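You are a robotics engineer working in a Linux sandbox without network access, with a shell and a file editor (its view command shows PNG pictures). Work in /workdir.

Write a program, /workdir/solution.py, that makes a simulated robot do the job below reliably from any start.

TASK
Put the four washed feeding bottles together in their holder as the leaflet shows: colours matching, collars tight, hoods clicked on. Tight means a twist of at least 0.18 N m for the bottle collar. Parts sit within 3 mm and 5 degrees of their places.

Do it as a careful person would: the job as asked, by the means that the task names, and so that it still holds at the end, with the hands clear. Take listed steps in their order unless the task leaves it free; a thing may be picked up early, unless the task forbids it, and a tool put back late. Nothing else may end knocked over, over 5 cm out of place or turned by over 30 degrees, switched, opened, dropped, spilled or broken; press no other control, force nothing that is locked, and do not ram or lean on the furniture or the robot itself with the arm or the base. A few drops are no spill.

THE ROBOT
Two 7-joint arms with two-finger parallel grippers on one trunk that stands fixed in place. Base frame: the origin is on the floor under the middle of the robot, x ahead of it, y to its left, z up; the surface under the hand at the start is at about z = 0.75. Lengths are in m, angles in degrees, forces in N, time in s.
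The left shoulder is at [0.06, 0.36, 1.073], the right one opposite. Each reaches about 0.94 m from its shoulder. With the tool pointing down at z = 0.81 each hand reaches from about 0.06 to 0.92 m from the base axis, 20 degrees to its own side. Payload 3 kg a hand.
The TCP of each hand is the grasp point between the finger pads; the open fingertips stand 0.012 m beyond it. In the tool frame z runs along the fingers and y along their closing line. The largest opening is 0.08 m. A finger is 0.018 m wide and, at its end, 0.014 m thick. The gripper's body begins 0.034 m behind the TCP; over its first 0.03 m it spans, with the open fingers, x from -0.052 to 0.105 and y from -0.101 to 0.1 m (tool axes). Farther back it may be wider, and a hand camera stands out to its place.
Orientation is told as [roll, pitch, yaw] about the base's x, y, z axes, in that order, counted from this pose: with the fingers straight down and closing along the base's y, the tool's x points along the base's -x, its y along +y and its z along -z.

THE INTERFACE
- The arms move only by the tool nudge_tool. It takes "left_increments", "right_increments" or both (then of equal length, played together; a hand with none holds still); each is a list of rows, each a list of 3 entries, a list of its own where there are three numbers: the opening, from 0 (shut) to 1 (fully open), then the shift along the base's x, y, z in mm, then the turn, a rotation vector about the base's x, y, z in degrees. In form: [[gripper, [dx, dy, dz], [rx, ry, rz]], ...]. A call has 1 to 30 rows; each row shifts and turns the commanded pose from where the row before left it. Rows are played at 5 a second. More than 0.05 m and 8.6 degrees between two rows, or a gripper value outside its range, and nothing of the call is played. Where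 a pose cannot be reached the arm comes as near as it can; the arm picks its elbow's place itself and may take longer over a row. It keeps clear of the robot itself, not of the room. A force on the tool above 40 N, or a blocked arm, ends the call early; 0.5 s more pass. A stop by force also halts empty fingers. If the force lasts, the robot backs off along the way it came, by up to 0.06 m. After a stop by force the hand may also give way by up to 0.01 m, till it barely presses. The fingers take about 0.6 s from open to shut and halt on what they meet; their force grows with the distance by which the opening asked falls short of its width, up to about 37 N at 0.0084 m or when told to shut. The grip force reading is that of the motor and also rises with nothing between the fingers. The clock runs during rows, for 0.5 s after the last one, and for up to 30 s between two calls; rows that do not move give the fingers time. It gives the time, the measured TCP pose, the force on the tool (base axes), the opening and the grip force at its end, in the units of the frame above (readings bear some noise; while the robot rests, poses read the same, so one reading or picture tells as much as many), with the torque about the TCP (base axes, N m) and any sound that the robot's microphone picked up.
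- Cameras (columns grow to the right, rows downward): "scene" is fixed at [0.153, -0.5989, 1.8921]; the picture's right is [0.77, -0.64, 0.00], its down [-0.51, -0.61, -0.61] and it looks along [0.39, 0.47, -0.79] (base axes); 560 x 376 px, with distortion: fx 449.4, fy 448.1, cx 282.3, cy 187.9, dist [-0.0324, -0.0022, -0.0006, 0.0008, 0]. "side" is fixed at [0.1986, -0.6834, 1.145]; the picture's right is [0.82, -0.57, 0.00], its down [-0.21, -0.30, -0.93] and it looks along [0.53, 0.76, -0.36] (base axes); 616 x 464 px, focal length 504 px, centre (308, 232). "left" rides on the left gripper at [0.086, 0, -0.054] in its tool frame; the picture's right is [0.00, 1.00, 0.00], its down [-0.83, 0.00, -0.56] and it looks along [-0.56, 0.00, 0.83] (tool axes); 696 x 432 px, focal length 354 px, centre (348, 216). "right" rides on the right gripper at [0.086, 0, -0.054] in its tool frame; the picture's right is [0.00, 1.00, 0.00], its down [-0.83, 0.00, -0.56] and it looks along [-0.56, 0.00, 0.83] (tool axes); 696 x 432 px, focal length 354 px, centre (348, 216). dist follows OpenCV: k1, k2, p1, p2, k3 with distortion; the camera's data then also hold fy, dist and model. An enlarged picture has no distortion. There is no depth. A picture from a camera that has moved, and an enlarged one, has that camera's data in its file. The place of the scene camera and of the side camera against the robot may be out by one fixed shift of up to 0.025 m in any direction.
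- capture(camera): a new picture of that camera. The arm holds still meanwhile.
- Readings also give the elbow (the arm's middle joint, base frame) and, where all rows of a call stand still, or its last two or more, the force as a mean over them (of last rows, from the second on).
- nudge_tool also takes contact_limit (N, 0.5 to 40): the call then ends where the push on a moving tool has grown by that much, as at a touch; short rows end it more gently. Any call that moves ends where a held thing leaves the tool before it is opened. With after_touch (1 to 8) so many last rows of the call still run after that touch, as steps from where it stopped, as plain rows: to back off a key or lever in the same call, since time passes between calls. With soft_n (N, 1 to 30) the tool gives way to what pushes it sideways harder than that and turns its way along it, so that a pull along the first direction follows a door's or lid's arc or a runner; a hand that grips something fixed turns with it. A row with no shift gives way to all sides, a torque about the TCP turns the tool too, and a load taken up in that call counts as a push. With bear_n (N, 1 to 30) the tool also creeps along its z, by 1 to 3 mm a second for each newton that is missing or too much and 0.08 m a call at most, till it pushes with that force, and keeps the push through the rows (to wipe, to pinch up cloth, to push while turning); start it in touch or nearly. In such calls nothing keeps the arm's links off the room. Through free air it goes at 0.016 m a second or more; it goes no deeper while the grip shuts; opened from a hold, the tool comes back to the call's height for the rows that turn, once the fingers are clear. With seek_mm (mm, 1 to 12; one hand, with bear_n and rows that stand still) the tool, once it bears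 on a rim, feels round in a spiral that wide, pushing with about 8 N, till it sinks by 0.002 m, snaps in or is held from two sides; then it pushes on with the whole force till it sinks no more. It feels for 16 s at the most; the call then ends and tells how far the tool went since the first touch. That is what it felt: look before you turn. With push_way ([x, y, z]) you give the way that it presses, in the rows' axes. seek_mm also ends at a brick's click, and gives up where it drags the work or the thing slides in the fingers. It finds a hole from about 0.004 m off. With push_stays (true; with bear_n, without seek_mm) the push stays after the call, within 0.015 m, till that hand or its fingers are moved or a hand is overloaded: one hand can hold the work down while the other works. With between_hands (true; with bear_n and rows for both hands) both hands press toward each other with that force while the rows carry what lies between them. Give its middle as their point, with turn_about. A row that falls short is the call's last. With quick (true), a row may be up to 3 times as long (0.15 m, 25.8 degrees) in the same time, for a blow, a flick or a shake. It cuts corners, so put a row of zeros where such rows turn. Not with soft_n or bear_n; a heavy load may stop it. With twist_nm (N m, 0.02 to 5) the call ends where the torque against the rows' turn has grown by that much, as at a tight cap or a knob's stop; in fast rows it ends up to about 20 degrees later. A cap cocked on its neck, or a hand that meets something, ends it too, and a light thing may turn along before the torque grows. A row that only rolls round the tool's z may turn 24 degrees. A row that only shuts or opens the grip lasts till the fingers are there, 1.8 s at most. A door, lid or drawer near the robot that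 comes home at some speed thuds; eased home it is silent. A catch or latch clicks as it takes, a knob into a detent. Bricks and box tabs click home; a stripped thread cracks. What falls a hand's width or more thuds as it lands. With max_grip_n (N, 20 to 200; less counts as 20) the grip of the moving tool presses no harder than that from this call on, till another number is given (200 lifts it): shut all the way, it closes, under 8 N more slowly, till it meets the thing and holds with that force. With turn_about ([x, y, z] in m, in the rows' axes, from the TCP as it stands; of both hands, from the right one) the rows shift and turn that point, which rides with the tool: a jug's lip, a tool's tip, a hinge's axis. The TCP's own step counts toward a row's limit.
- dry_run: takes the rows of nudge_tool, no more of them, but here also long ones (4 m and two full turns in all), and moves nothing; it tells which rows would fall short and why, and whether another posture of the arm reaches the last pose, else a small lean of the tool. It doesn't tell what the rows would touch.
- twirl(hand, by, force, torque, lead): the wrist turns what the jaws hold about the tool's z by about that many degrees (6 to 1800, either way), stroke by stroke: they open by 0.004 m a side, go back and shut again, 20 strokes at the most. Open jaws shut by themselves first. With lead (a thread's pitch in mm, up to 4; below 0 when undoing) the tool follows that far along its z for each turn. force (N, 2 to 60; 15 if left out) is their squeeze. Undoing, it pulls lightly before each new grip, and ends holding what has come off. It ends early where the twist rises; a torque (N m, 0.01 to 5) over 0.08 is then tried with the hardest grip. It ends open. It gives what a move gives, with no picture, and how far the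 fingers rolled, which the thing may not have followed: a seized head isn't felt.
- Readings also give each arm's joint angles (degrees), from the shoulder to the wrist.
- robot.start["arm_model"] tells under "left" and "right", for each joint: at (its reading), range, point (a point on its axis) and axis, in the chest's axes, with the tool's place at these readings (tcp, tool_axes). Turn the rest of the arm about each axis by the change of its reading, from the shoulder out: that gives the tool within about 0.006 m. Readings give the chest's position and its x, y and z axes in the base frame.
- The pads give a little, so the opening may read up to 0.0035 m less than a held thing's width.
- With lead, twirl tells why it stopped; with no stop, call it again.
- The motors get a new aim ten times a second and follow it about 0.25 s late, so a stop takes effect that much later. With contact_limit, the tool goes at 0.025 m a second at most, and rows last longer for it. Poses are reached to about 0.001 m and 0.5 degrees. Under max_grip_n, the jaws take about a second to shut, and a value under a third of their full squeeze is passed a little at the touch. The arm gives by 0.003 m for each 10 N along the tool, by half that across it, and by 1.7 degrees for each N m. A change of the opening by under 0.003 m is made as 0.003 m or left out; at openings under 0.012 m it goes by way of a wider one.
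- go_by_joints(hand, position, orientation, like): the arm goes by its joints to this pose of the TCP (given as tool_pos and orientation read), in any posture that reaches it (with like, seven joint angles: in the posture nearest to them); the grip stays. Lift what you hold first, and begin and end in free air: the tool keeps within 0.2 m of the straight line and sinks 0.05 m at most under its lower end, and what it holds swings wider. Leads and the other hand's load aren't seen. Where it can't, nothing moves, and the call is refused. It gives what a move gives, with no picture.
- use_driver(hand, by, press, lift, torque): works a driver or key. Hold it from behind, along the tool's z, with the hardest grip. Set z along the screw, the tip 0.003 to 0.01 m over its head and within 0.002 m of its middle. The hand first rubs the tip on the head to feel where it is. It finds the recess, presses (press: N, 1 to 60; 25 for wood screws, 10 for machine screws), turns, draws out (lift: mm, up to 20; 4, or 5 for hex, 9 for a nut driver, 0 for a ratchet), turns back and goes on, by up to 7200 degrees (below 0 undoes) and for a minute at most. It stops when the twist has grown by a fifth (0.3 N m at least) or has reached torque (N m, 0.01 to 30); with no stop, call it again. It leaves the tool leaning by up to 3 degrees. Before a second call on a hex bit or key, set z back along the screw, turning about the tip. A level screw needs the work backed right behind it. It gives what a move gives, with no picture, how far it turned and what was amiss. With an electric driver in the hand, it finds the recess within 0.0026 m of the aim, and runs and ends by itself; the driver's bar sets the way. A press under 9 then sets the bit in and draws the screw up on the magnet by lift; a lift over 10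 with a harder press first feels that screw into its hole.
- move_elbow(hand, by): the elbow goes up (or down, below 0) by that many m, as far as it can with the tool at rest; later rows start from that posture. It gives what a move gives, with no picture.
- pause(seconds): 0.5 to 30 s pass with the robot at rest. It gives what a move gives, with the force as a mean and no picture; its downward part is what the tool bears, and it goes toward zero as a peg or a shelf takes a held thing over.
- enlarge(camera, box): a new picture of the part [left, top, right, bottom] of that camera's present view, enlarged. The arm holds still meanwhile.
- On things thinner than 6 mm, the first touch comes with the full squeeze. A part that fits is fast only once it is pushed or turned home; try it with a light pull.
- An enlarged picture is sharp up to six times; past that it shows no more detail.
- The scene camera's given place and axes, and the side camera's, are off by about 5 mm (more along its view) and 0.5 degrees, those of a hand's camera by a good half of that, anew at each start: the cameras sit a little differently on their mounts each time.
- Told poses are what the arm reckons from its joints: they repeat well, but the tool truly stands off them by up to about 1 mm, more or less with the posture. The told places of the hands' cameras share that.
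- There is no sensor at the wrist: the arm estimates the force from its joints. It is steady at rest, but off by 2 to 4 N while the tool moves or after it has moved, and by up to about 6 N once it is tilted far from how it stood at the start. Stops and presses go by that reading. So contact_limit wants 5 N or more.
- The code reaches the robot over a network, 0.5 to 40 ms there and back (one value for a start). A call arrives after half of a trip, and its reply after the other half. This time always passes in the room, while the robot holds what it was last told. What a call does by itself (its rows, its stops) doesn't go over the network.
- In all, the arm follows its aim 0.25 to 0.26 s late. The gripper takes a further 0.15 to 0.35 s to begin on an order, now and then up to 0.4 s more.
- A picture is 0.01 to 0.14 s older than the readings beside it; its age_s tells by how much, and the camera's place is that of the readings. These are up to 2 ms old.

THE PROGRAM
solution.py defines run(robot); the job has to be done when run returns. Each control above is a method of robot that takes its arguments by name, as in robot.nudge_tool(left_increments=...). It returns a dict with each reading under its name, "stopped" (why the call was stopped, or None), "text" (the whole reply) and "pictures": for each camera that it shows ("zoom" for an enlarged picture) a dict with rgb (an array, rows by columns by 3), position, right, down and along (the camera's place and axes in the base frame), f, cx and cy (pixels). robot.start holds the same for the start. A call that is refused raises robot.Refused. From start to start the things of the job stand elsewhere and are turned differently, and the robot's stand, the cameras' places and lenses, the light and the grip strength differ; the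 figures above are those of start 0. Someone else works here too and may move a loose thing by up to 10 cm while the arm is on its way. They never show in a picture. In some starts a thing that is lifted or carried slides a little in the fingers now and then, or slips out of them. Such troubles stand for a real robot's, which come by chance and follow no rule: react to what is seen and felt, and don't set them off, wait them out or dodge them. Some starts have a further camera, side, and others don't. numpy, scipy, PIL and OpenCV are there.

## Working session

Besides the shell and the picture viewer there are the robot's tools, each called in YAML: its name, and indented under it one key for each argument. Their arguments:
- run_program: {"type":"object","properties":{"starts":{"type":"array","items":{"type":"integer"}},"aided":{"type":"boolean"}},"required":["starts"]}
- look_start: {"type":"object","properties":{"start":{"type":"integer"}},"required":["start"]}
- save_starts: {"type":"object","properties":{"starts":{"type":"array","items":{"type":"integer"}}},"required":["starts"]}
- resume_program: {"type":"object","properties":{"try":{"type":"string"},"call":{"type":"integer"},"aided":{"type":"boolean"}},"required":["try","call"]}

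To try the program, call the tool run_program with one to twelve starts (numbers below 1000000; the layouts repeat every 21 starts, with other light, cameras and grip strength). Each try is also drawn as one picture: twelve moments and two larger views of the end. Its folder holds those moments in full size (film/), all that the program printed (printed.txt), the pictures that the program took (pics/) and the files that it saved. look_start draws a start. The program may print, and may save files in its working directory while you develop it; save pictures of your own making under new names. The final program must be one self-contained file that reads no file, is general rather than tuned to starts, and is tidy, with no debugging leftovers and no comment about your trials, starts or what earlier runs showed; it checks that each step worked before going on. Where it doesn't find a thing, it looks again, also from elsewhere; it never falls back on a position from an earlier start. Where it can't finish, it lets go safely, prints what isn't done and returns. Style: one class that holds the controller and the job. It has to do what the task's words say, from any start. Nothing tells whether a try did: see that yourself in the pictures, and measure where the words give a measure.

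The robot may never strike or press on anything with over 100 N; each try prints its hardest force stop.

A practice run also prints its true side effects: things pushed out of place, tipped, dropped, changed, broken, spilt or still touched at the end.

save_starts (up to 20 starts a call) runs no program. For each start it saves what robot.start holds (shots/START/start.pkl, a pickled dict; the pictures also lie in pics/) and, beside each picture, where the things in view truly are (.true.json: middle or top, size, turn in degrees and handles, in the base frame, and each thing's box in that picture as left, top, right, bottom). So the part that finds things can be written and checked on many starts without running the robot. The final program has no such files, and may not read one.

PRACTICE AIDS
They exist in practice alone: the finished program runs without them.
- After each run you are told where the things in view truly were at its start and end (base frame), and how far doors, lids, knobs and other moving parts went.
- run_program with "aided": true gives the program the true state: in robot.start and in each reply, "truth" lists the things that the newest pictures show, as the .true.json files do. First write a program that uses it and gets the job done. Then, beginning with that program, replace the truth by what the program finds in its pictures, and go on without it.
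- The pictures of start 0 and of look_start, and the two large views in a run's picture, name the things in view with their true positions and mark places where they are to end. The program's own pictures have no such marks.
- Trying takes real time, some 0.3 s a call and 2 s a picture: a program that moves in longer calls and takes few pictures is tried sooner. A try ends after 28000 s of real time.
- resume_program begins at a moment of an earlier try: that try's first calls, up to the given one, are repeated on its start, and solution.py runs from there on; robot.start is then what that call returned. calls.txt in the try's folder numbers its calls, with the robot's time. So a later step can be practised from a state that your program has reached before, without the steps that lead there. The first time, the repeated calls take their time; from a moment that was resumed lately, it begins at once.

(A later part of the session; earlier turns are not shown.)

```bash
cd /workdir; ls -la . src dev; cat src/head.py; cat src/a_geometry.py
```

```text
.:
total 44
drwxr-xr-x  8 agent agent 4096 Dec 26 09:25 .
drwxr-xr-x 22 root  root  4096 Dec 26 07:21 ..
drwxr-xr-x  2 agent agent 4096 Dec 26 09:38 dev
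drwxr-xr-x  2 agent agent 4096 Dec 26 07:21 pics
drwxr-xr-x 36 agent agent 4096 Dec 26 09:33 runs
drwxr-xr-x 28 agent agent 4096 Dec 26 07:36 shots
-rw-r--r--  1 agent agent 6432 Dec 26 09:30 solution.py
drwxr-xr-x  2 agent agent 4096 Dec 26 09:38 src
drwxr-xr-x  3 agent agent 4096 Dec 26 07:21 start0

dev:
total 132
drwxr-xr-x 2 agent agent 4096 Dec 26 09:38 .
drwxr-xr-x 8 agent agent 4096 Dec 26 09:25 ..
-rw-r--r-- 1 agent agent 3215 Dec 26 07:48 cal0.py
-rw-r--r-- 1 agent agent  526 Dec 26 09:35 data.py
-rw-r--r-- 1 agent agent 1239 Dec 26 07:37 e1.py
-rw-r--r-- 1 agent agent 1632 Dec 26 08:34 e10.py
-rw-r--r-- 1 agent agent 1636 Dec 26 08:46 e11.py
-rw-r--r-- 1 agent agent 1041 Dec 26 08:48 e12.py
-rw-r--r-- 1 agent agent 2575 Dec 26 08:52 e13.py
-rw-r--r-- 1 agent agent 1230 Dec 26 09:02 e14.py
-rw-r--r-- 1 agent agent  973 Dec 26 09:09 e15.py
-rw-r--r-- 1 agent agent 1419 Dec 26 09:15 e16.py
-rw-r--r-- 1 agent agent 2119 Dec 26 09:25 e17.py
-rw-r--r-- 1 agent agent 2384 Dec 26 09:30 e18.py
-rw-r--r-- 1 agent agent 1287 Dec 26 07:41 e2.py
-rw-r--r-- 1 agent agent 1279 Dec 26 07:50 e3.py
-rw-r--r-- 1 agent agent 1712 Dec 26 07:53 e4.py
-rw-r--r-- 1 agent agent 1307 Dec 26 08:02 e5.py
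-rw-r--r-- 1 agent agent  743 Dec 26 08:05 e6.py
-rw-r--r-- 1 agent agent  891 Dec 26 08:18 e7.py
-rw-r--r-- 1 agent agent 1386 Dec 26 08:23 e8.py
-rw-r--r-- 1 agent agent 1371 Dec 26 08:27 e9.py
-rw-r--r-- 1 agent agent 1629 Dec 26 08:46 kin.py
-rw-r--r-- 1 agent agent 3813 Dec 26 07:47 measure.py
-rw-r--r-- 1 agent agent  571 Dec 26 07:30 montage.py
-rw-r--r-- 1 agent agent  870 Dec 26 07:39 sheet.py
-rw-r--r-- 1 agent agent  331 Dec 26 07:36 truth.py
-rw-r--r-- 1 agent agent 4332 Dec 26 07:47 vcore.py
-rw-r--r-- 1 agent agent 4479 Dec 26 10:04 vt.py
-rw-r--r-- 1 agent agent 3357 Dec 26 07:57 xlib.py
-rw-r--r-- 1 agent agent 3151 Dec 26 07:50 xvis.py

src:
total 48
drwxr-xr-x 2 agent agent  4096 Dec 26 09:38 .
drwxr-xr-x 8 agent agent  4096 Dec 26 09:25 ..
-rw-r--r-- 1 agent agent  3927 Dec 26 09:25 a_geometry.py
-rw-r--r-- 1 agent agent 28878 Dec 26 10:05 b_vision.py
-rw-r--r-- 1 agent agent   183 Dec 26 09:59 head.py
from types import SimpleNamespace as Record

import cv2
import numpy as np
from scipy import ndimage
from scipy.linalg import block_diag
from scipy.spatial.transform import Rotation

MM = 1e-3
UP = np.array([0., 0., 1.])
DOWNWARD = np.diag([-1., 1., -1.])          # tool axes with the fingers down and no yaw
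SIDE = {'left': 1, 'right': -1}
OTHER = {'left': 'right', 'right': 'left'}


def unit(v):
    v = np.asarray(v, float)
    return v / (np.linalg.norm(v, axis=-1, keepdims=True) + 1e-12)


def turn(rotvec):
    return Rotation.from_rotvec(rotvec).as_matrix()


def rotvec(R):
    return Rotation.from_matrix(R).as_rotvec()


def across(a):
    """Two unit vectors square to a and to each other."""
    e = unit(np.cross(a, [0, 1, 0] if abs(a[1]) < .9 else [1, 0, 0]))
    return np.array([e, np.cross(a, e)])


def heading(angle):
    return np.stack([np.cos(angle), np.sin(angle), 0 * angle], -1)


def tilt_of(a):
    return np.degrees(np.arccos(np.clip(a[..., 2], -1, 1)))


def tool_axes(yaw, pitch=0.):
    """The tool pitched about its closing line, then yawed (degrees)."""
    angles = np.stack(np.broadcast_arrays(pitch, yaw), -1)
    return Rotation.from_euler('yz', angles, degrees=True).as_matrix() @ DOWNWARD


def make_arm(start, hand):
    model = start['arm_model'][hand]
    axes, origin = np.array(start['chest axes']), np.array(start['chest position'])
    return Record(side=SIDE[hand], rest=np.radians(model['at']), limits=np.radians(model['range']),
                  axis=unit(np.array(model['axis']) @ axes), point=np.array(model['point']) @ axes + origin,
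                  tcp=np.array(model['tcp']) @ axes + origin, R=turn(rotvec((np.array(model['tool_axes']) @ axes).T)))


def forward(arm, q):
    """Tool poses, joint places and joint axes for rows of joint angles."""
    R, t, places, axes = np.tile(np.eye(3), (len(q), 1, 1)), np.zeros((len(q), 3)), [], []
    for axis, point, angle in zip(arm.axis, arm.point, (q - arm.rest).T):
        places.append(R @ point + t)
        axes.append(R @ axis)
        R = R @ turn(angle[:, None] * axis)
        t = places[-1] - R @ point
    return R @ arm.tcp + t, R @ arm.R, np.stack(places, 1), np.stack(axes, 1)


def bearing(arm, p):
    return np.arctan2(p[..., 1] - arm.point[0, 1], p[..., 0] - arm.point[0, 0])


def lean_and_yaw(arm, p, R):
    """Split a tool pose into a lean from the vertical and a yaw that the wrist can take without wrapping round."""
    z = R[..., 2]
    lean = unit(np.cross(-UP, z)) * np.arccos(np.clip(-z[..., 2:], -1, 1))
    x = (turn(-lean) @ R)[..., 0]
    middle = bearing(arm, p) + arm.side * arm.limits[6].mean()
    return lean, middle + (np.arctan2(-x[..., 1], -x[..., 0]) - middle + np.pi) % (2 * np.pi) - np.pi


def inverse(arm, p, R, seed=None):
    """Joint angles for rows of tool poses, whether they are reached well inside the limits, and the joint places."""
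    q = np.tile(np.radians([0., 25, 0, 100, 0, 55, 0]) if seed is None else seed, (len(p), 1))
    q[:, 0] -= arm.side * bearing(arm, p)
    if seed is None:
        q[:, 6] = arm.side * (lean_and_yaw(arm, p, R)[1] - bearing(arm, p))
    low, high = (arm.limits + np.radians([[8, -8]] * 3 + [[36, -8]] + [[8, -8]] * 2 + [[14, -14]])).T
    for _ in range(30):
        t, now, places, axes = forward(arm, q)
        miss = np.c_[p - t, .2 * rotvec(R @ now.swapaxes(1, 2))]
        J = np.concatenate([np.cross(axes, t[:, None] - places), .2 * axes], 2)
        step = (J @ np.linalg.solve(J.swapaxes(1, 2) @ J + 1e-4 * np.eye(6), miss[..., None]))[..., 0]
        q = np.clip(q + step / np.maximum(1, np.abs(step).max(1, keepdims=True) / .3), low, high)
    return q, np.linalg.norm(miss, axis=1) < .5 * MM, places


def glide(arm, start, end, count):
    """Tool poses that lead from start to end, the wrist turning the way that it can."""
    (lean0, yaw0), (lean1, yaw1) = lean_and_yaw(arm, *start), lean_and_yaw(arm, *end)
    s = np.linspace(0, 1, count)[:, None]
    return (start[0] + s * (end[0] - start[0]),
            turn(lean0 + s * (lean1 - lean0)) @ turn((yaw0 + s * (yaw1 - yaw0)) * UP) @ DOWNWARD)
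```

```bash
cd /workdir; cat src/b_vision.py
```

```text
TABLE, MAT = .750, .758                     # heights of the table top and of the mats on it
BLOCK_TOP = .826                            # height of the drying blocks
LEAFLET = .416, .31, np.radians(60)         # its width, length and lean
COLOURS = ('pink', 'blue', 'yellow', 'green')
CAMERA = np.array([.086, 0, -.054])         # the hand camera's place and line of sight in the tool frame
SIGHT = np.array([-.563, 0, .826])

# Every part is round: its section as (radius, height) in mm, and the tilts at which it may be found.
SECTIONS = {
    'ring': [(26, 0), (29, 0), (29, 24), (26, 24)],
    'bottle': [(0, 0), (23, 0), (25, 2.5), (25, 87.2), (23.9, 89.4), (18.5, 96), (18.5, 112), (15, 112), (15, 2), (0, 2)],
    'tube': [(0, 0), (4, 0), (4, 60), (12, 60), (14.5, 66), (17.5, 66), (17.5, 69), (7.5, 69), (7.5, 80.6), (6, 82), (0, 82)],
    'teat': [(0, 0), (18, 0), (18, 2.9), (12.5, 2.9), (12.5, 16.2), (11.6, 18), (5.8, 24.2), (5.3, 26), (5.7, 33),
             (4.7, 35.2), (2.3, 36.8), (0, 37.5)],
    'collar': [(0, 0), (24.6, 0), (24.6, 13), (21.8, 13), (21.8, 18.7), (20.6, 20), (13.3, 20), (13.3, 1), (0, 1)],
    'hood': [(22.5, 0), (24.4, 0), (24.4, 27), (16.5, 45.3), (13.4, 47), (0, 47), (0, 45), (15, 44), (22.5, 27)],
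}
TILTS = {'ring': [0], 'bottle': [0, 20, 45, 65, 90, 180], 'tube': [0, 78, 125], 'teat': [0, 22, 112],
         'collar': [0, 15, 90, 180], 'hood': [0, 15, 90, 115, 180]}

# Edges of a finger pad that the hand camera sees: both ends in mm from the pad's middle, and the way outward.
PAD_EDGES = [((9, 2, 9.05), (9, 8, 9.05), (0, 0, 1)), ((9, 9.35, -4), (9, 9.35, 7), (0, 1, 0)),
             ((-9, 3, -5.7), (-9, 7.5, -5.7), (-1, 0, 0)), ((-7, 8.3, -5.7), (6, 8.3, -5.7), (0, 1, 0))]

# For each colour: its range of hue, its least saturation, and the mix of L, a, b and chroma that is higher
# on such a part than around it.
PALETTE = {'pink': (310, 376, .15, (0, 1, -.3, 0)), 'blue': (200, 250, .22, (0, 0, -1, 0)),
           'green': (68, 160, .17, (0, -1, 0, 0)), 'yellow': (35, 62, .4, (0, -.3, 1, 0)),
           'amber': (27, 46, .38, (0, .5, 1, 0)), 'white': (0, 0, .25, (.7, 0, 0, -1))}


def make_shape(section):
    corners = np.array(section, float) * MM
    sides = np.roll(corners, -1, 0) - corners
    solid = np.zeros((int(corners[:, 1].max() * 1e4) + 21, int(corners[:, 0].max() * 1e4) + 11), np.uint8)
    cv2.fillPoly(solid, [np.round(corners * 1e4 + [0, 10]).astype(np.int32)], 1)
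    body = np.zeros((600, 300), np.uint8)
    cv2.fillPoly(body, [np.round(corners / MM + [0, 200]).astype(np.int32)], 1)
    body = np.maximum.accumulate(body[:, ::-1], 1)[:, ::-1]
    gap = cv2.distanceTransform(1 - body, cv2.DIST_L2, 5) - cv2.distanceTransform(body.copy(), cv2.DIST_L2, 5)
    return Record(corners=corners, sides=sides, normals=unit(np.c_[sides[:, 1], -sides[:, 0]]), gap=gap * MM,
                  solid=cv2.erode(solid, np.ones((5, 5), np.uint8)) > 0, radius=corners[:, 0].max(),
                  height=corners[:, 1].max(), probes={})


SHAPES = {kind: make_shape(section) for kind, section in SECTIONS.items()}


def make_part(kind, colour, base, axis=UP):
    return Record(kind=kind, colour=colour, p=np.array(base, float), a=unit(axis), squash=np.eye(3), quality=0.)


def make_box(centre, axes, half):
    corners = centre + box_corners(-np.array(half), half) @ axes
    return Record(kind='box', p=np.array(centre), axes=axes, half=np.array(half), corners=corners)


def box_corners(low, high):
    return np.array(np.meshgrid(*zip(low, high))).reshape(3, -1).T


def middle(part):
    return part.p + part.a * SHAPES[part.kind].height / 2


def depth_below(kind, a):
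    """How far a part with this axis reaches down from its base point."""
    r, z = SHAPES[kind].corners.T
    return np.max(r * np.hypot(a[..., :1], a[..., 1:2]) - z * a[..., 2:], axis=-1)


def gap_to(part, points):
    """Distance of points from the surface of a part or box, below zero inside it."""
    d = points - part.p
    if part.kind == 'box':
        beyond = np.abs(d @ part.axes.T) - part.half
        return np.linalg.norm(np.maximum(beyond, 0), axis=-1) + np.minimum(beyond.max(-1), 0)
    z = d @ part.a
    r = np.sqrt(np.maximum(np.einsum('...i,...i', d, d) - z * z, 0))
    return SHAPES[part.kind].gap[np.clip(z / MM + 200.5, 0, 599).astype(int), np.minimum(r / MM + .5, 299).astype(int)]


def pierces(shape, points, ways, steps):
    """Whether rays in a part's own frame pass through its material."""
    Q = points[:, None] + ways[:, None] * steps[..., None]
    r = np.minimum(np.hypot(Q[..., 0], Q[..., 1]) * 1e4, shape.solid.shape[1] - 1).astype(int)
    return shape.solid[np.clip(Q[..., 2] * 1e4 + 10, 0, shape.solid.shape[0] - 1).astype(int), r].any(1)


def contour(shape, out, up, spacing):
    """The edges of a shape seen from (out, 0, up): points, tangents, normals, and which lie on its silhouette."""
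    rows = []
    for (r, z), side, before, after in zip(shape.corners, shape.sides, np.roll(shape.normals, 1, 0), shape.normals):
        count = int(2 * np.pi * r / spacing)
        angle = (np.arange(count) + .5) * 2 * np.pi / max(count, 1)
        lit0, lit1 = (n[0] * (out * np.cos(angle) - r) + n[1] * (up - z) > 0 for n in (before, after))
        rim = (lit0 != lit1) & (before[0] * after[1] > before[1] * after[0])
        keep = rim | (lit0 & lit1 & (before @ after < .8))
        rows.append(np.broadcast_arrays(r, z, angle[keep], *unit(before + after), 0, rim[keep]))
        grazing = (after[0] * r - after[1] * (up - z)) / (after[0] * out + 1e-12)
        if after[0] > .05 and abs(grazing) < 1:
            count = round(np.linalg.norm(side) / spacing)
            s = (np.arange(count) + .5) / max(count, 1)
            rows += [np.broadcast_arrays(r + s * side[0], z + s * side[1], sign * np.arccos(grazing), *after, 1, 1)
                     for sign in (1, -1)]
    r, z, angle, nr, nz, straight, rim = np.hstack(rows)
    c, s = np.cos(angle), np.sin(angle)
    P, N = np.c_[r * c, r * s, z], np.c_[nr * c, nr * s, nz]
    T = np.where(straight[:, None] > 0, np.c_[-nz * c, -nz * s, nr], np.c_[-s, c, 0 * c])
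    ways = unit([out, 0, up] - P)
    steps = np.r_[np.arange(.8, 6, .7), np.arange(6, 30, 1.5), np.arange(30, 1e3 * shape.height + 25, 3)] * MM
    seen = ~pierces(shape, P, ways, steps)
    P, T, N, ways = P[seen], T[seen], N[seen], ways[seen]
    outward = unit(np.cross(T, ways))
    return P, outward * np.sign(np.sum(outward * N, 1))[:, None], T, (rim[seen] > 0) & ~pierces(shape, P, -ways, steps)


def facing(a, to_eye):
    """Axes of a part with z along a and x toward the eye, as rows."""
    x = unit(to_eye - np.sum(to_eye * a, -1, keepdims=True) * a + 1e-9)
    return np.stack([x, np.cross(a, x), a], -2)


def outline(part, eye, spacing):
    """The part's edges as seen from the eye, in the base frame."""
    axes = facing(part.a, eye - part.p)
    out, _, up = axes @ (eye - part.p)
    P, N, T, silhouette = contour(SHAPES[part.kind], out, up, spacing)
    return part.p + P @ axes @ part.squash, N @ axes, T @ axes, silhouette


def hidden(points, eye, parts):
    """Which points lie behind one of the parts."""
    behind, ways = np.zeros(len(points), bool), unit(eye - points)
    for part in parts:
        if part.kind == 'box':
            ends = [(k * part.half - (points - part.p) @ part.axes.T) / (ways @ part.axes.T + 1e-9) for k in (-1, 1)]
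            behind |= np.maximum(np.min(ends, 0).max(1), MM) < np.max(ends, 0).min(1)
            continue
        shape, to_part = SHAPES[part.kind], middle(part) - points
        along, size = np.sum(to_part * ways, 1), np.hypot(shape.radius, shape.height / 2)
        near = (np.linalg.norm(to_part - along[:, None] * ways, axis=1) < size) & (along > -size)
        if near.any():
            axes = np.vstack([across(part.a), part.a]).T
            steps = np.maximum(along[near, None] + np.arange(-size, size, 1.5 * MM), 1.5 * MM)
            behind[near] |= pierces(shape, (points[near] - part.p) @ axes, ways[near] @ axes, steps)
    return behind


def make_view(picture, lens, tool, opening):
    """A picture of a hand camera, with the colour balance and mounting error in lens, taken at this tool pose."""
    rgb = picture['rgb']
    if picture.get('dist') is not None:
        K = np.array([[picture['f'], 0, picture['cx']], [0, picture.get('fy', picture['f']), picture['cy']], [0, 0, 1]])
        rgb = cv2.undistort(rgb, K, np.array(picture['dist']), None, K + np.diag([0, K[0, 0] - K[1, 1], 0]))
    view = Record(rgb=rgb, lens=lens, tool=tool, opening=opening, f=picture['f'], told=np.array(picture['position']),
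                  centre=np.array([picture['cx'], picture['cy']]) - .5,
                  told_axes=turn(rotvec(np.array([picture['right'], picture['down'], picture['along']]))))
    develop(view)
    return view


def develop(view):
    """Work out what follows from a view's picture and lens."""
    rgb = cv2.GaussianBlur(view.rgb.astype(np.float32) / 255 * view.lens.gain.astype(np.float32), (0, 0), .8).clip(0, 1)
    view.lab, view.hsv, view.tint = cv2.cvtColor(rgb, cv2.COLOR_RGB2Lab), cv2.cvtColor(rgb, cv2.COLOR_RGB2HSV), [None]
    aim(view)
    view.clear = np.zeros(rgb.shape[:2], np.uint8)
    view.clear[3:-3, 3:-3] = 1
    for sign in (1, -1):
        pad = box_corners([-11, -.5, -11], [11, 15.5, 14])
        for finger in (pad, np.vstack([box_corners([-11, 8, -9], [11, 16, -8]), box_corners([-12, 8, -34], [12, 29, -27])])):
            points = (finger * MM + [0, view.opening / 2, 0]) * [1, sign, 1]
            blot(view.clear, view, view.tool[0] + points @ view.tool[1].T)


def aim(view):
    view.eye = view.told + view.lens.shift @ view.told_axes
    view.axes = turn(-view.lens.twist) @ view.told_axes


def project(view, points):
    Q = (points - view.eye) @ view.axes.T
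    return Q[..., :2] / np.maximum(Q[..., 2:], .01) * view.f + view.centre


def blot(mask, view, points):
    cv2.fillConvexPoly(mask, cv2.convexHull(np.round(project(view, points)).clip(-9999, 9999).astype(np.int32)), 0)


def sample(image, pixels, smooth=cv2.INTER_NEAREST):
    """The image's values at these pixels, zero outside it."""
    flat = pixels.reshape(-1, 2).astype(np.float32)
    padded = np.vstack([flat, np.zeros((-len(flat) % 1024 + 1024, 2), np.float32)]).reshape(-1, 1024, 2)
    values = cv2.remap(image, padded, None, smooth).reshape(-1, *image.shape[2:])
    return values[:len(flat)].reshape(pixels.shape[:-1] + image.shape[2:])


def colour_map(view, colour):
    """For each pixel: the colour's strength, and whether its hue and saturation fit."""
    if view.tint[0] != colour:
        low, high, least, mix = PALETTE[colour]
        hue, saturation, _ = cv2.split(view.hsv)
        strength = np.dstack([view.lab, np.hypot(view.lab[..., 1], view.lab[..., 2])]) @ np.float32(mix)
        fits = ((hue - low) % 360 < high - low) & (saturation > least) if high else saturation < least
        view.tint = colour, np.dstack([strength, fits.astype(np.float32)])
    return view.tint[1]


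def unexplained(view, parts):
    """Mask of the pixels that show neither the fingers nor one of the parts or boxes."""
    mask = view.clear.copy()
    angle = np.linspace(0, 2 * np.pi, 16, endpoint=False)
    for part in parts:
        if part.kind == 'box':
            blot(mask, view, part.corners)
            continue
        circle = np.c_[np.cos(angle), np.sin(angle)] @ across(part.a)
        rims = [part.p + z * part.a + r * circle for r, z in SHAPES[part.kind].corners]
        for first, second in zip(rims, rims[1:]):
            blot(mask, view, np.vstack([first, second]))
    return mask


def probes(shape, elevation, distance):
    """Pairs of points just inside and outside a shape's silhouette, counted from its middle."""
    if (elevation, distance) not in shape.probes:
        angle, far = np.radians(elevation * 8 + 4), .1 * 1.5 ** distance
        P, N, _, silhouette = contour(shape, far * np.sin(angle), far * np.cos(angle) + shape.height / 2, 2 * MM)
        pick = np.flatnonzero(silhouette)
        pick = pick[np.linspace(0, len(pick) - 1, 48).astype(int)]
        P = P[pick] - UP * shape.height / 2
        shape.probes[elevation, distance] = np.float32(np.vstack([P - 2 * MM * N[pick], P + 2 * MM * N[pick]]))
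    return shape.probes[elevation, distance]


def match(kind, colour, views, masks, middles, axes):
    """For rows of poses: how well a silhouette of that colour shows there, from 0 to 1."""
    total, seen = np.zeros(len(middles)), np.full(len(middles), .25)
    for view, mask in zip(views, masks):
        image = np.dstack([colour_map(view, colour), mask.astype(np.float32)])
        to_eye = view.eye - middles
        far = np.linalg.norm(to_eye, axis=1)
        pixels = project(view, middles)
        inside = np.all(np.abs(pixels - view.centre) < view.centre + 10, 1)
        elevation = np.minimum(np.degrees(np.arccos(np.clip(np.sum(to_eye * axes, 1) / far, -1, 1))) // 8, 21)
        group = np.where(inside, elevation * 10 + np.round(np.log(far / .1) / np.log(1.5)).clip(0, 5), -1).astype(int)
        for key in np.unique(group[inside]):
            rows = group == key
            Q = probes(SHAPES[kind], *divmod(key, 10)) @ np.float32(facing(axes[rows], to_eye[rows]) @ view.axes.T)
            Q -= np.float32(to_eye[rows] @ view.axes.T)[:, None]
            inner, outer = np.split(sample(image, Q[..., :2] / Q[..., 2:] * view.f + np.float32(view.centre)), 2, 1)
            visible = inner[..., 2] * outer[..., 2]
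            total[rows] += np.mean(visible * inner[..., 1] * np.clip((inner[..., 0] - outer[..., 0]) / 10, 0, 1), 1)
            seen[rows] += np.mean(visible, 1)
    return total / seen


def grid(centre, reach, step):
    x, y = (np.arange(-r, r + step / 2, step) for r in np.broadcast_to(reach, 2))
    return np.stack(np.meshgrid(x + centre[0], y + centre[1], indexing='ij'), -1)


def at_height(xy, z):
    return np.concatenate([xy, np.full(xy.shape[:-1] + (1,), z)], -1)


def mosaic(views, masks, images, points):
    """The mean over the views of what their images show at these points, and how many views see each."""
    total = count = 0
    for view, mask, image in zip(views, masks, images):
        values = sample(np.dstack([image * mask, mask]).astype(np.float32), project(view, points))
        total, count = total + values[..., 0], count + values[..., 1]
    return total / np.maximum(count, 1), count


def standing_out(view, colour):
    """Where a patch of the colour, no bigger than a part, stands out from what lies around it."""
    strength, fits = cv2.split(colour_map(view, colour))
    size = int(view.f * (.045 if colour in ('white', 'amber') else .075) / max(view.eye[2] - MAT, .1))
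    return fits * (cv2.morphologyEx(strength, cv2.MORPH_TOPHAT, np.ones((size, size), np.uint8)) > 7)


def climb(kind, colour, views, masks, centre, axis, tilting):
    """The best match near a pose, as its score, middle and axis."""
    random = np.random.default_rng(0)
    for size in (4, 3, 2, 1.5, 1):
        steps = random.normal(size=(120, 6)) * size * (random.random((120, 6)) < .6)
        steps[0] = 0
        steps[:, 2] *= len(views) > 1
        middles = centre + steps[:, :3] * MM
        axes = unit(axis + steps[:, 3:] * tilting * MM / max(SHAPES[kind].height / 2, .02))
        scores = match(kind, colour, views, masks, middles, axes)
        best = scores.argmax()
        centre, axis = middles[best], axes[best]
    return scores[best], centre, axis


def search(kind, colour, views, masks, centre, reach, known=()):
    """The likeliest part of this kind and colour that rests on the table within reach of the centre."""
    shape, xy, found = SHAPES[kind], grid(centre, reach, 3 * MM), []
    patches = [standing_out(view, colour) for view in views]
    for tilt in TILTS[kind]:
        count = max(1, round(np.sin(np.radians(tilt)) * (12 + shape.height * 250)))
        ways = unit(heading(np.arange(count) * 2 * np.pi / count) * np.sin(np.radians(tilt)) + UP * np.cos(np.radians(tilt)))
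        for floor in [TABLE + 10 * MM] if kind == 'ring' else [TABLE + 4 * MM] + [MAT + 6 * MM] * (kind == 'tube' and not tilt):
            points = at_height(xy, floor + depth_below(kind, ways[0]) + ways[0, 2] * shape.height / 2)
            share, seen = mosaic(views, masks, patches, points)
            width = 5 if kind in ('tube', 'teat') else 9 if kind in ('bottle', 'hood') else 17
            share = cv2.blur(share, (width, width)) * (seen > 0)
            cells = points[share > max(.08, np.sort(share, None)[-min(share.size, 900 if tilt else 4000)])]
            for other in known:
                cells = cells[gap_to(other, cells) > .3 * shape.radius * (kind != 'tube')]
            if len(cells):
                middles, axes = np.repeat(cells, count, 0), np.tile(ways, (len(cells), 1))
                scores = match(kind, colour, views, masks, middles, axes)
                for _ in range(2):
                    best = scores.argmax()
                    found.append(climb(kind, colour, views, masks, middles[best], axes[best], kind != 'ring'))
                    scores[np.linalg.norm(middles - middles[best], axis=1) < .015] = 0
        if found and max(f[0] for f in found) > .8:
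            break
    if not found:
        return None
    score, centre, axis = max(found, key=lambda f: f[0])
    part = make_part(kind, colour, centre - axis * shape.height / 2, axis)
    part.score = score
    return part


def edge_offsets(view, colour, pixels, normals, silhouette, spread):
    """How far along the normals the picture's nearest edges lie (pixels), and how sure each is."""
    s = np.arange(-int(3 * spread + 3), int(3 * spread + 3) + 1.)
    line = pixels[:, None] + normals[:, None] * s[:, None]
    aside = 1.5 * normals[:, None, ::-1] * [-1, 1]
    profile = sum(sample(view.lab, line + k * aside, cv2.INTER_LINEAR) for k in (-1, 0, 1)) / 3
    slope = np.linalg.norm(profile[:, 2:] - profile[:, :-2], axis=2) / 2
    before, peak, after = slope[:, :-2], slope[:, 1:-1], slope[:, 2:]
    place = s[2:-2] + np.clip(.5 * (before - after) / np.minimum(before - 2 * peak + after, -1e-6), -1, 1)
    sure = ((peak >= before) & (peak > after)) * peak ** 2 / (peak ** 2 + 2.)
    if colour:
        strength = sample(colour_map(view, colour), line, cv2.INTER_LINEAR)[..., 0]
        sure *= np.where(silhouette[:, None] & (strength[:, 4:] > strength[:, :-4] + 2), .3, 1)
    best = np.argmax(sure * peak ** .3 * np.exp(-.5 * (place / spread) ** 2), 1)[:, None]
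    return np.take_along_axis(place, best, 1)[:, 0], np.take_along_axis(sure, best, 1)[:, 0]


def best_shift(view, colour, pixels, normals, reach, inset):
    """The shift of a silhouette in the picture, within reach (pixels), at which it best meets its colour."""
    shifts = grid((0, 0), reach, max(1., inset / 2)).reshape(-1, 1, 2)
    inner, outer = (sample(colour_map(view, colour), pixels + shifts + k * inset * normals) for k in (-1, 1))
    scores = np.mean(inner[..., 1] * np.clip((inner[..., 0] - outer[..., 0]) / 12, 0, 1), 1)
    scores *= 1 - .1 * np.sum(shifts[:, 0] ** 2, 1) / reach ** 2
    near = np.linalg.norm(shifts[:, 0] - shifts[scores.argmax(), 0], axis=1) < 2 * inset
    weights = near * np.maximum(scores - .9 * scores.max(), 0) + 1e-9
    return weights @ shifts[:, 0] / weights.sum(), scores.max()


def measure(view, colour, points, outward, tangents, silhouette, spread, reach=0.):
    """Edge equations of model points in a view: the way that each would move its edge, the offset (m) and a weight."""
    pixels = project(view, points)
    scale = view.f / ((points - view.eye) @ view.axes[2])
    normals = unit(project(view, points + tangents * 1e-4) - pixels)[:, ::-1] * [1, -1]
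    normals *= np.sign(np.sum((project(view, points + outward * 1e-4) - pixels) * normals, 1))[:, None]
    ways = normals @ view.axes[:2] - np.outer(np.sum(normals * (pixels - view.centre), 1) / view.f, view.axes[2])
    if reach:
        edge = slice(None, None, 1 + silhouette.sum() // 80)
        shift, score = best_shift(view, colour, pixels[silhouette][edge], normals[silhouette][edge],
                                  reach * scale.mean(), 1.6 * MM * scale.mean())
        return ways, normals @ shift / scale, np.full(len(points), score ** 3)
    width = max(spread * scale.mean(), .8)
    offsets, sure = edge_offsets(view, colour, pixels, normals, silhouette, width)
    return ways, offsets / scale, sure / (1 + (offsets / width) ** 2) ** 2


def pad_edges(view):
    """Edges of the black finger pads, which mark the tool frame in the picture."""
    rows = [[(point * MM + [0, view.opening / 2, 0]) * mirror, np.multiply(outward, mirror), unit(np.subtract(b, a)) * mirror]
            for a, b, outward in PAD_EDGES for point in np.linspace(a, b, 12) for mirror in ([1, 1, 1], [1, -1, 1])]
    points, outward, tangents = np.swapaxes(rows, 0, 1) @ view.tool[1].T
    return view.tool[0] + points, outward, tangents, np.zeros(len(points), bool)


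def visible_edges(part, view, others):
    """The part's edges that neither the fingers nor other things hide, or None if too few show."""
    far = np.linalg.norm(view.eye - middle(part))
    if np.any(np.abs(project(view, middle(part)) - view.centre) > view.centre + view.f * .03 / far):
        return None
    edges = outline(part, view.eye, max(MM, far / 150))
    keep = sample(view.clear, project(view, edges[0])) > 0
    keep &= ~hidden(edges[0], view.eye, [other for other in others if other is not part])
    return [column[keep] for column in edges] if edges[3][keep].sum() >= 10 else None


def shift_parts(parts, shift, twist, pivot):
    for part in parts:
        part.p, part.a = pivot + shift + turn(twist) @ (part.p - pivot), turn(twist) @ part.a


def fit(groups, views, around=(), reach=0., doubt=(30, 30, 30, 40, 40, 40), frame=None, lenses=()):
    """Move each rigid group of parts till its edges meet those in the views; correct the given lenses as well.

    reach is how far off the groups may be at first. doubt tells the errors to expect in their place (mm) and
    turn (degrees), in the base axes about their middles, or else in the frame, which is a place and its axes.
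    """
    count, parts = len(groups), sum(groups, [])
    pivots = [frame[0] if frame else np.mean([middle(part) for part in group], 0) for group in groups]
    firm = np.kron(np.eye(2), frame[1] if frame else np.eye(3)) / np.r_[np.multiply(doubt[:3], MM), np.radians(doubt[3:])]
    stiffness = block_diag(*[firm @ firm.T] * count, *[np.diag([.003 ** -2] * 3 + [.006 ** -2] * 3)] * len(lenses))
    moved = np.concatenate([np.zeros(6 * count)] + [np.r_[lens.shift, lens.twist] for lens in lenses])
    for stage in [[(reach, 2.5), (.6 * reach, 2.5)]] * bool(reach) + [[(0, 1.5), (0, 1)], [(0, .7), (0, .5), (0, .35), (0, .35)]]:
        sightings = [(view, i, part, visible_edges(part, view, [*parts, *around]))
                     for view in views for i in range(count) for part in groups[i]]
        sightings += [(view, None, None, pad_edges(view)) for view in views if lenses]
        sightings = [sighting for sighting in sightings if sighting[3]]
        for coarse, spread in stage:
            H, g, support = stiffness.copy(), -stiffness @ moved, {id(part): np.zeros(2) for part in parts}
            for view, i, part, edges in sightings:
                ways, offsets, weights = measure(view, part and part.colour, *edges, spread * MM, coarse * bool(part))
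                J = np.zeros((len(ways), len(moved) // 6, 6))
                if part:
                    J[:, i] = np.c_[ways, np.cross(edges[0] - pivots[i], ways)]
                    support[id(part)] += weights[edges[3]].sum(), edges[3].sum()
                for k in [k for k, lens in enumerate(lenses) if lens is view.lens]:
                    J[:, count + k] = -np.c_[ways @ view.axes.T, np.cross(edges[0] - view.eye, ways) @ view.axes.T]
                J, weights = J.reshape(len(ways), -1), weights / np.sum((edges[0] - view.eye) ** 2 * 1e-4, 1)
                H += J.T @ (J * weights[:, None])
                g += J.T @ (weights * offsets)
            step = np.linalg.solve(H, g).reshape(-1, 2, 3)
            moved += step.ravel()
            for view, i, part, edges in sightings:
                if part:
                    edges[0] = pivots[i] + step[i, 0] + (edges[0] - pivots[i]) @ turn(step[i, 1]).T
            for i in range(count):
                shift_parts(groups[i], *step[i], pivots[i])
                pivots[i] = pivots[i] + step[i, 0]
            for lens, (shift, twist) in zip(lenses, moved.reshape(-1, 2, 3)[count:].copy()):
                lens.shift, lens.twist = shift, twist
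            for view in views:
                aim(view)
    for part in parts:
        part.quality = support[id(part)][0] / (support[id(part)][1] + 5)


def balance(views):
    """Colour gains that make the whitest things in these views neutral."""
    pixels = np.vstack([view.rgb[::4, ::4].reshape(-1, 3) for view in views]).astype(float)
    pixels = pixels[pixels.max(1) < 250]
    white = np.median(pixels[pixels.min(1) >= np.percentile(pixels.min(1), 97)], 0)
    return white.mean() / white


def leaflet_corners(x, y, yaw):
    """Corners of the leaflet's face, for rows of places of its lower edge."""
    width, length, lean = LEAFLET
    foot, back, left = at_height(np.stack([x, y], -1), TABLE), heading(yaw), heading(yaw + np.pi / 2) * width / 2
    rise = length * (back * np.cos(lean) + UP * np.sin(lean))
    return np.stack([foot + left, foot - left, foot - left + rise, foot + left + rise], -2)


def find_leaflet(views, holder):
    """The leaflet on its stand behind the holder, as a box."""
    best, span = np.r_[holder[:2] + [.23, 0], 0], np.array([.11, .16, .4])
    for _ in range(3):
        places = best + span * np.stack(np.meshgrid(*[np.linspace(-1, 1, 15)] * 3), -1).reshape(-1, 3)
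        corners, scores = leaflet_corners(*places.T), 0
        sides = np.roll(corners, -1, 1) - corners
        edges = (corners + np.linspace(.04, .8, 10)[:, None, None, None] * sides)[:, :, [0, 1, 3]]
        inward = unit(np.roll(sides, -1, 1))[:, [0, 1, 3]] * (3 * MM + span[0] / 14)
        for view in views:
            image = np.dstack([colour_map(view, 'white'), view.clear.astype(np.float32)])
            inner, outer = (sample(image, project(view, edges + k * inward)) for k in (1, -1))
            paper = inner[..., 1] * np.clip((inner[..., 0] - outer[..., 0]) / 12, 0, 1)
            scores += np.sum(inner[..., 2] * outer[..., 2] * (paper - .3), (0, 2))
        best, span = places[scores.argmax()], span / 3
    corners = leaflet_corners(*best)
    axes = unit([corners[1] - corners[0], corners[3] - corners[0]])
    axes = np.vstack([axes, np.cross(*axes)])
    return make_box(corners.mean(0) - .06 * axes[2], axes, (LEAFLET[0] / 2, LEAFLET[1] / 2, .06))


def find_blocks(views, masks, centre, reach):
    """Where the drying blocks stand, told by the dark hole in the grey top of each."""
    holes = []
    for view in views:
        size = 1 + 2 * int(view.f * 7 * MM / (view.eye[2] - BLOCK_TOP))
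        top = cv2.morphologyEx(view.lab[..., 0], cv2.MORPH_CLOSE, np.ones((size, size), np.uint8))
        holes.append((view.lab[..., 0] < .55 * top) & (top > 15))
    xy = grid(centre, reach, MM * 1.5)
    share, seen = mosaic(views, masks, holes, at_height(xy, BLOCK_TOP))
    score, found = (cv2.blur(share, (4, 4)) - cv2.blur(share, (13, 13))) * (seen > 1.5), []
    while score.max() > .45:
        found.append(xy.reshape(-1, 2)[score.argmax()])
        score[np.linalg.norm(xy - found[-1], axis=2) < .04] = 0
    return found


def map_floor(views, masks, centre):
    """A map of the table that tells bare wood from mats and whatever else is not."""
    wood = [(np.abs(view.hsv[..., 0] - 35) < 13) & (view.hsv[..., 1] > .17) for view in views]
    xy = grid(centre, (.4, .75), 2 * MM)
    share, seen = mosaic(views, masks, wood, at_height(xy, TABLE + 4 * MM))
    nearest = ndimage.distance_transform_edt(seen < .5, return_distances=False, return_indices=True)
    bare = ndimage.binary_opening(share[tuple(nearest)] > .5, iterations=2)
    covered = ndimage.binary_dilation(ndimage.binary_opening(~bare, iterations=4), iterations=1)
    return Record(xy=xy, bare=bare & (seen > .5), height=np.where(covered, MAT, TABLE))


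def floor_under(floor, points):
    cells = np.clip((points[..., :2] - floor.xy[0, 0]) / (2 * MM) + .5, 0, np.array(floor.height.shape) - 1).astype(int)
    return floor.height[cells[..., 0], cells[..., 1]]


def holder_base(rings):
    """The plate under the rings, as a box."""
    row = unit((rings[0].p - rings[-1].p) * [1, 1, 0])
    centre = at_height(np.mean([ring.p[:2] for ring in rings], 0), TABLE + 5 * MM)
    return make_box(centre, np.array([np.cross(row, UP), row, UP]), (.04, .153, .005))
```

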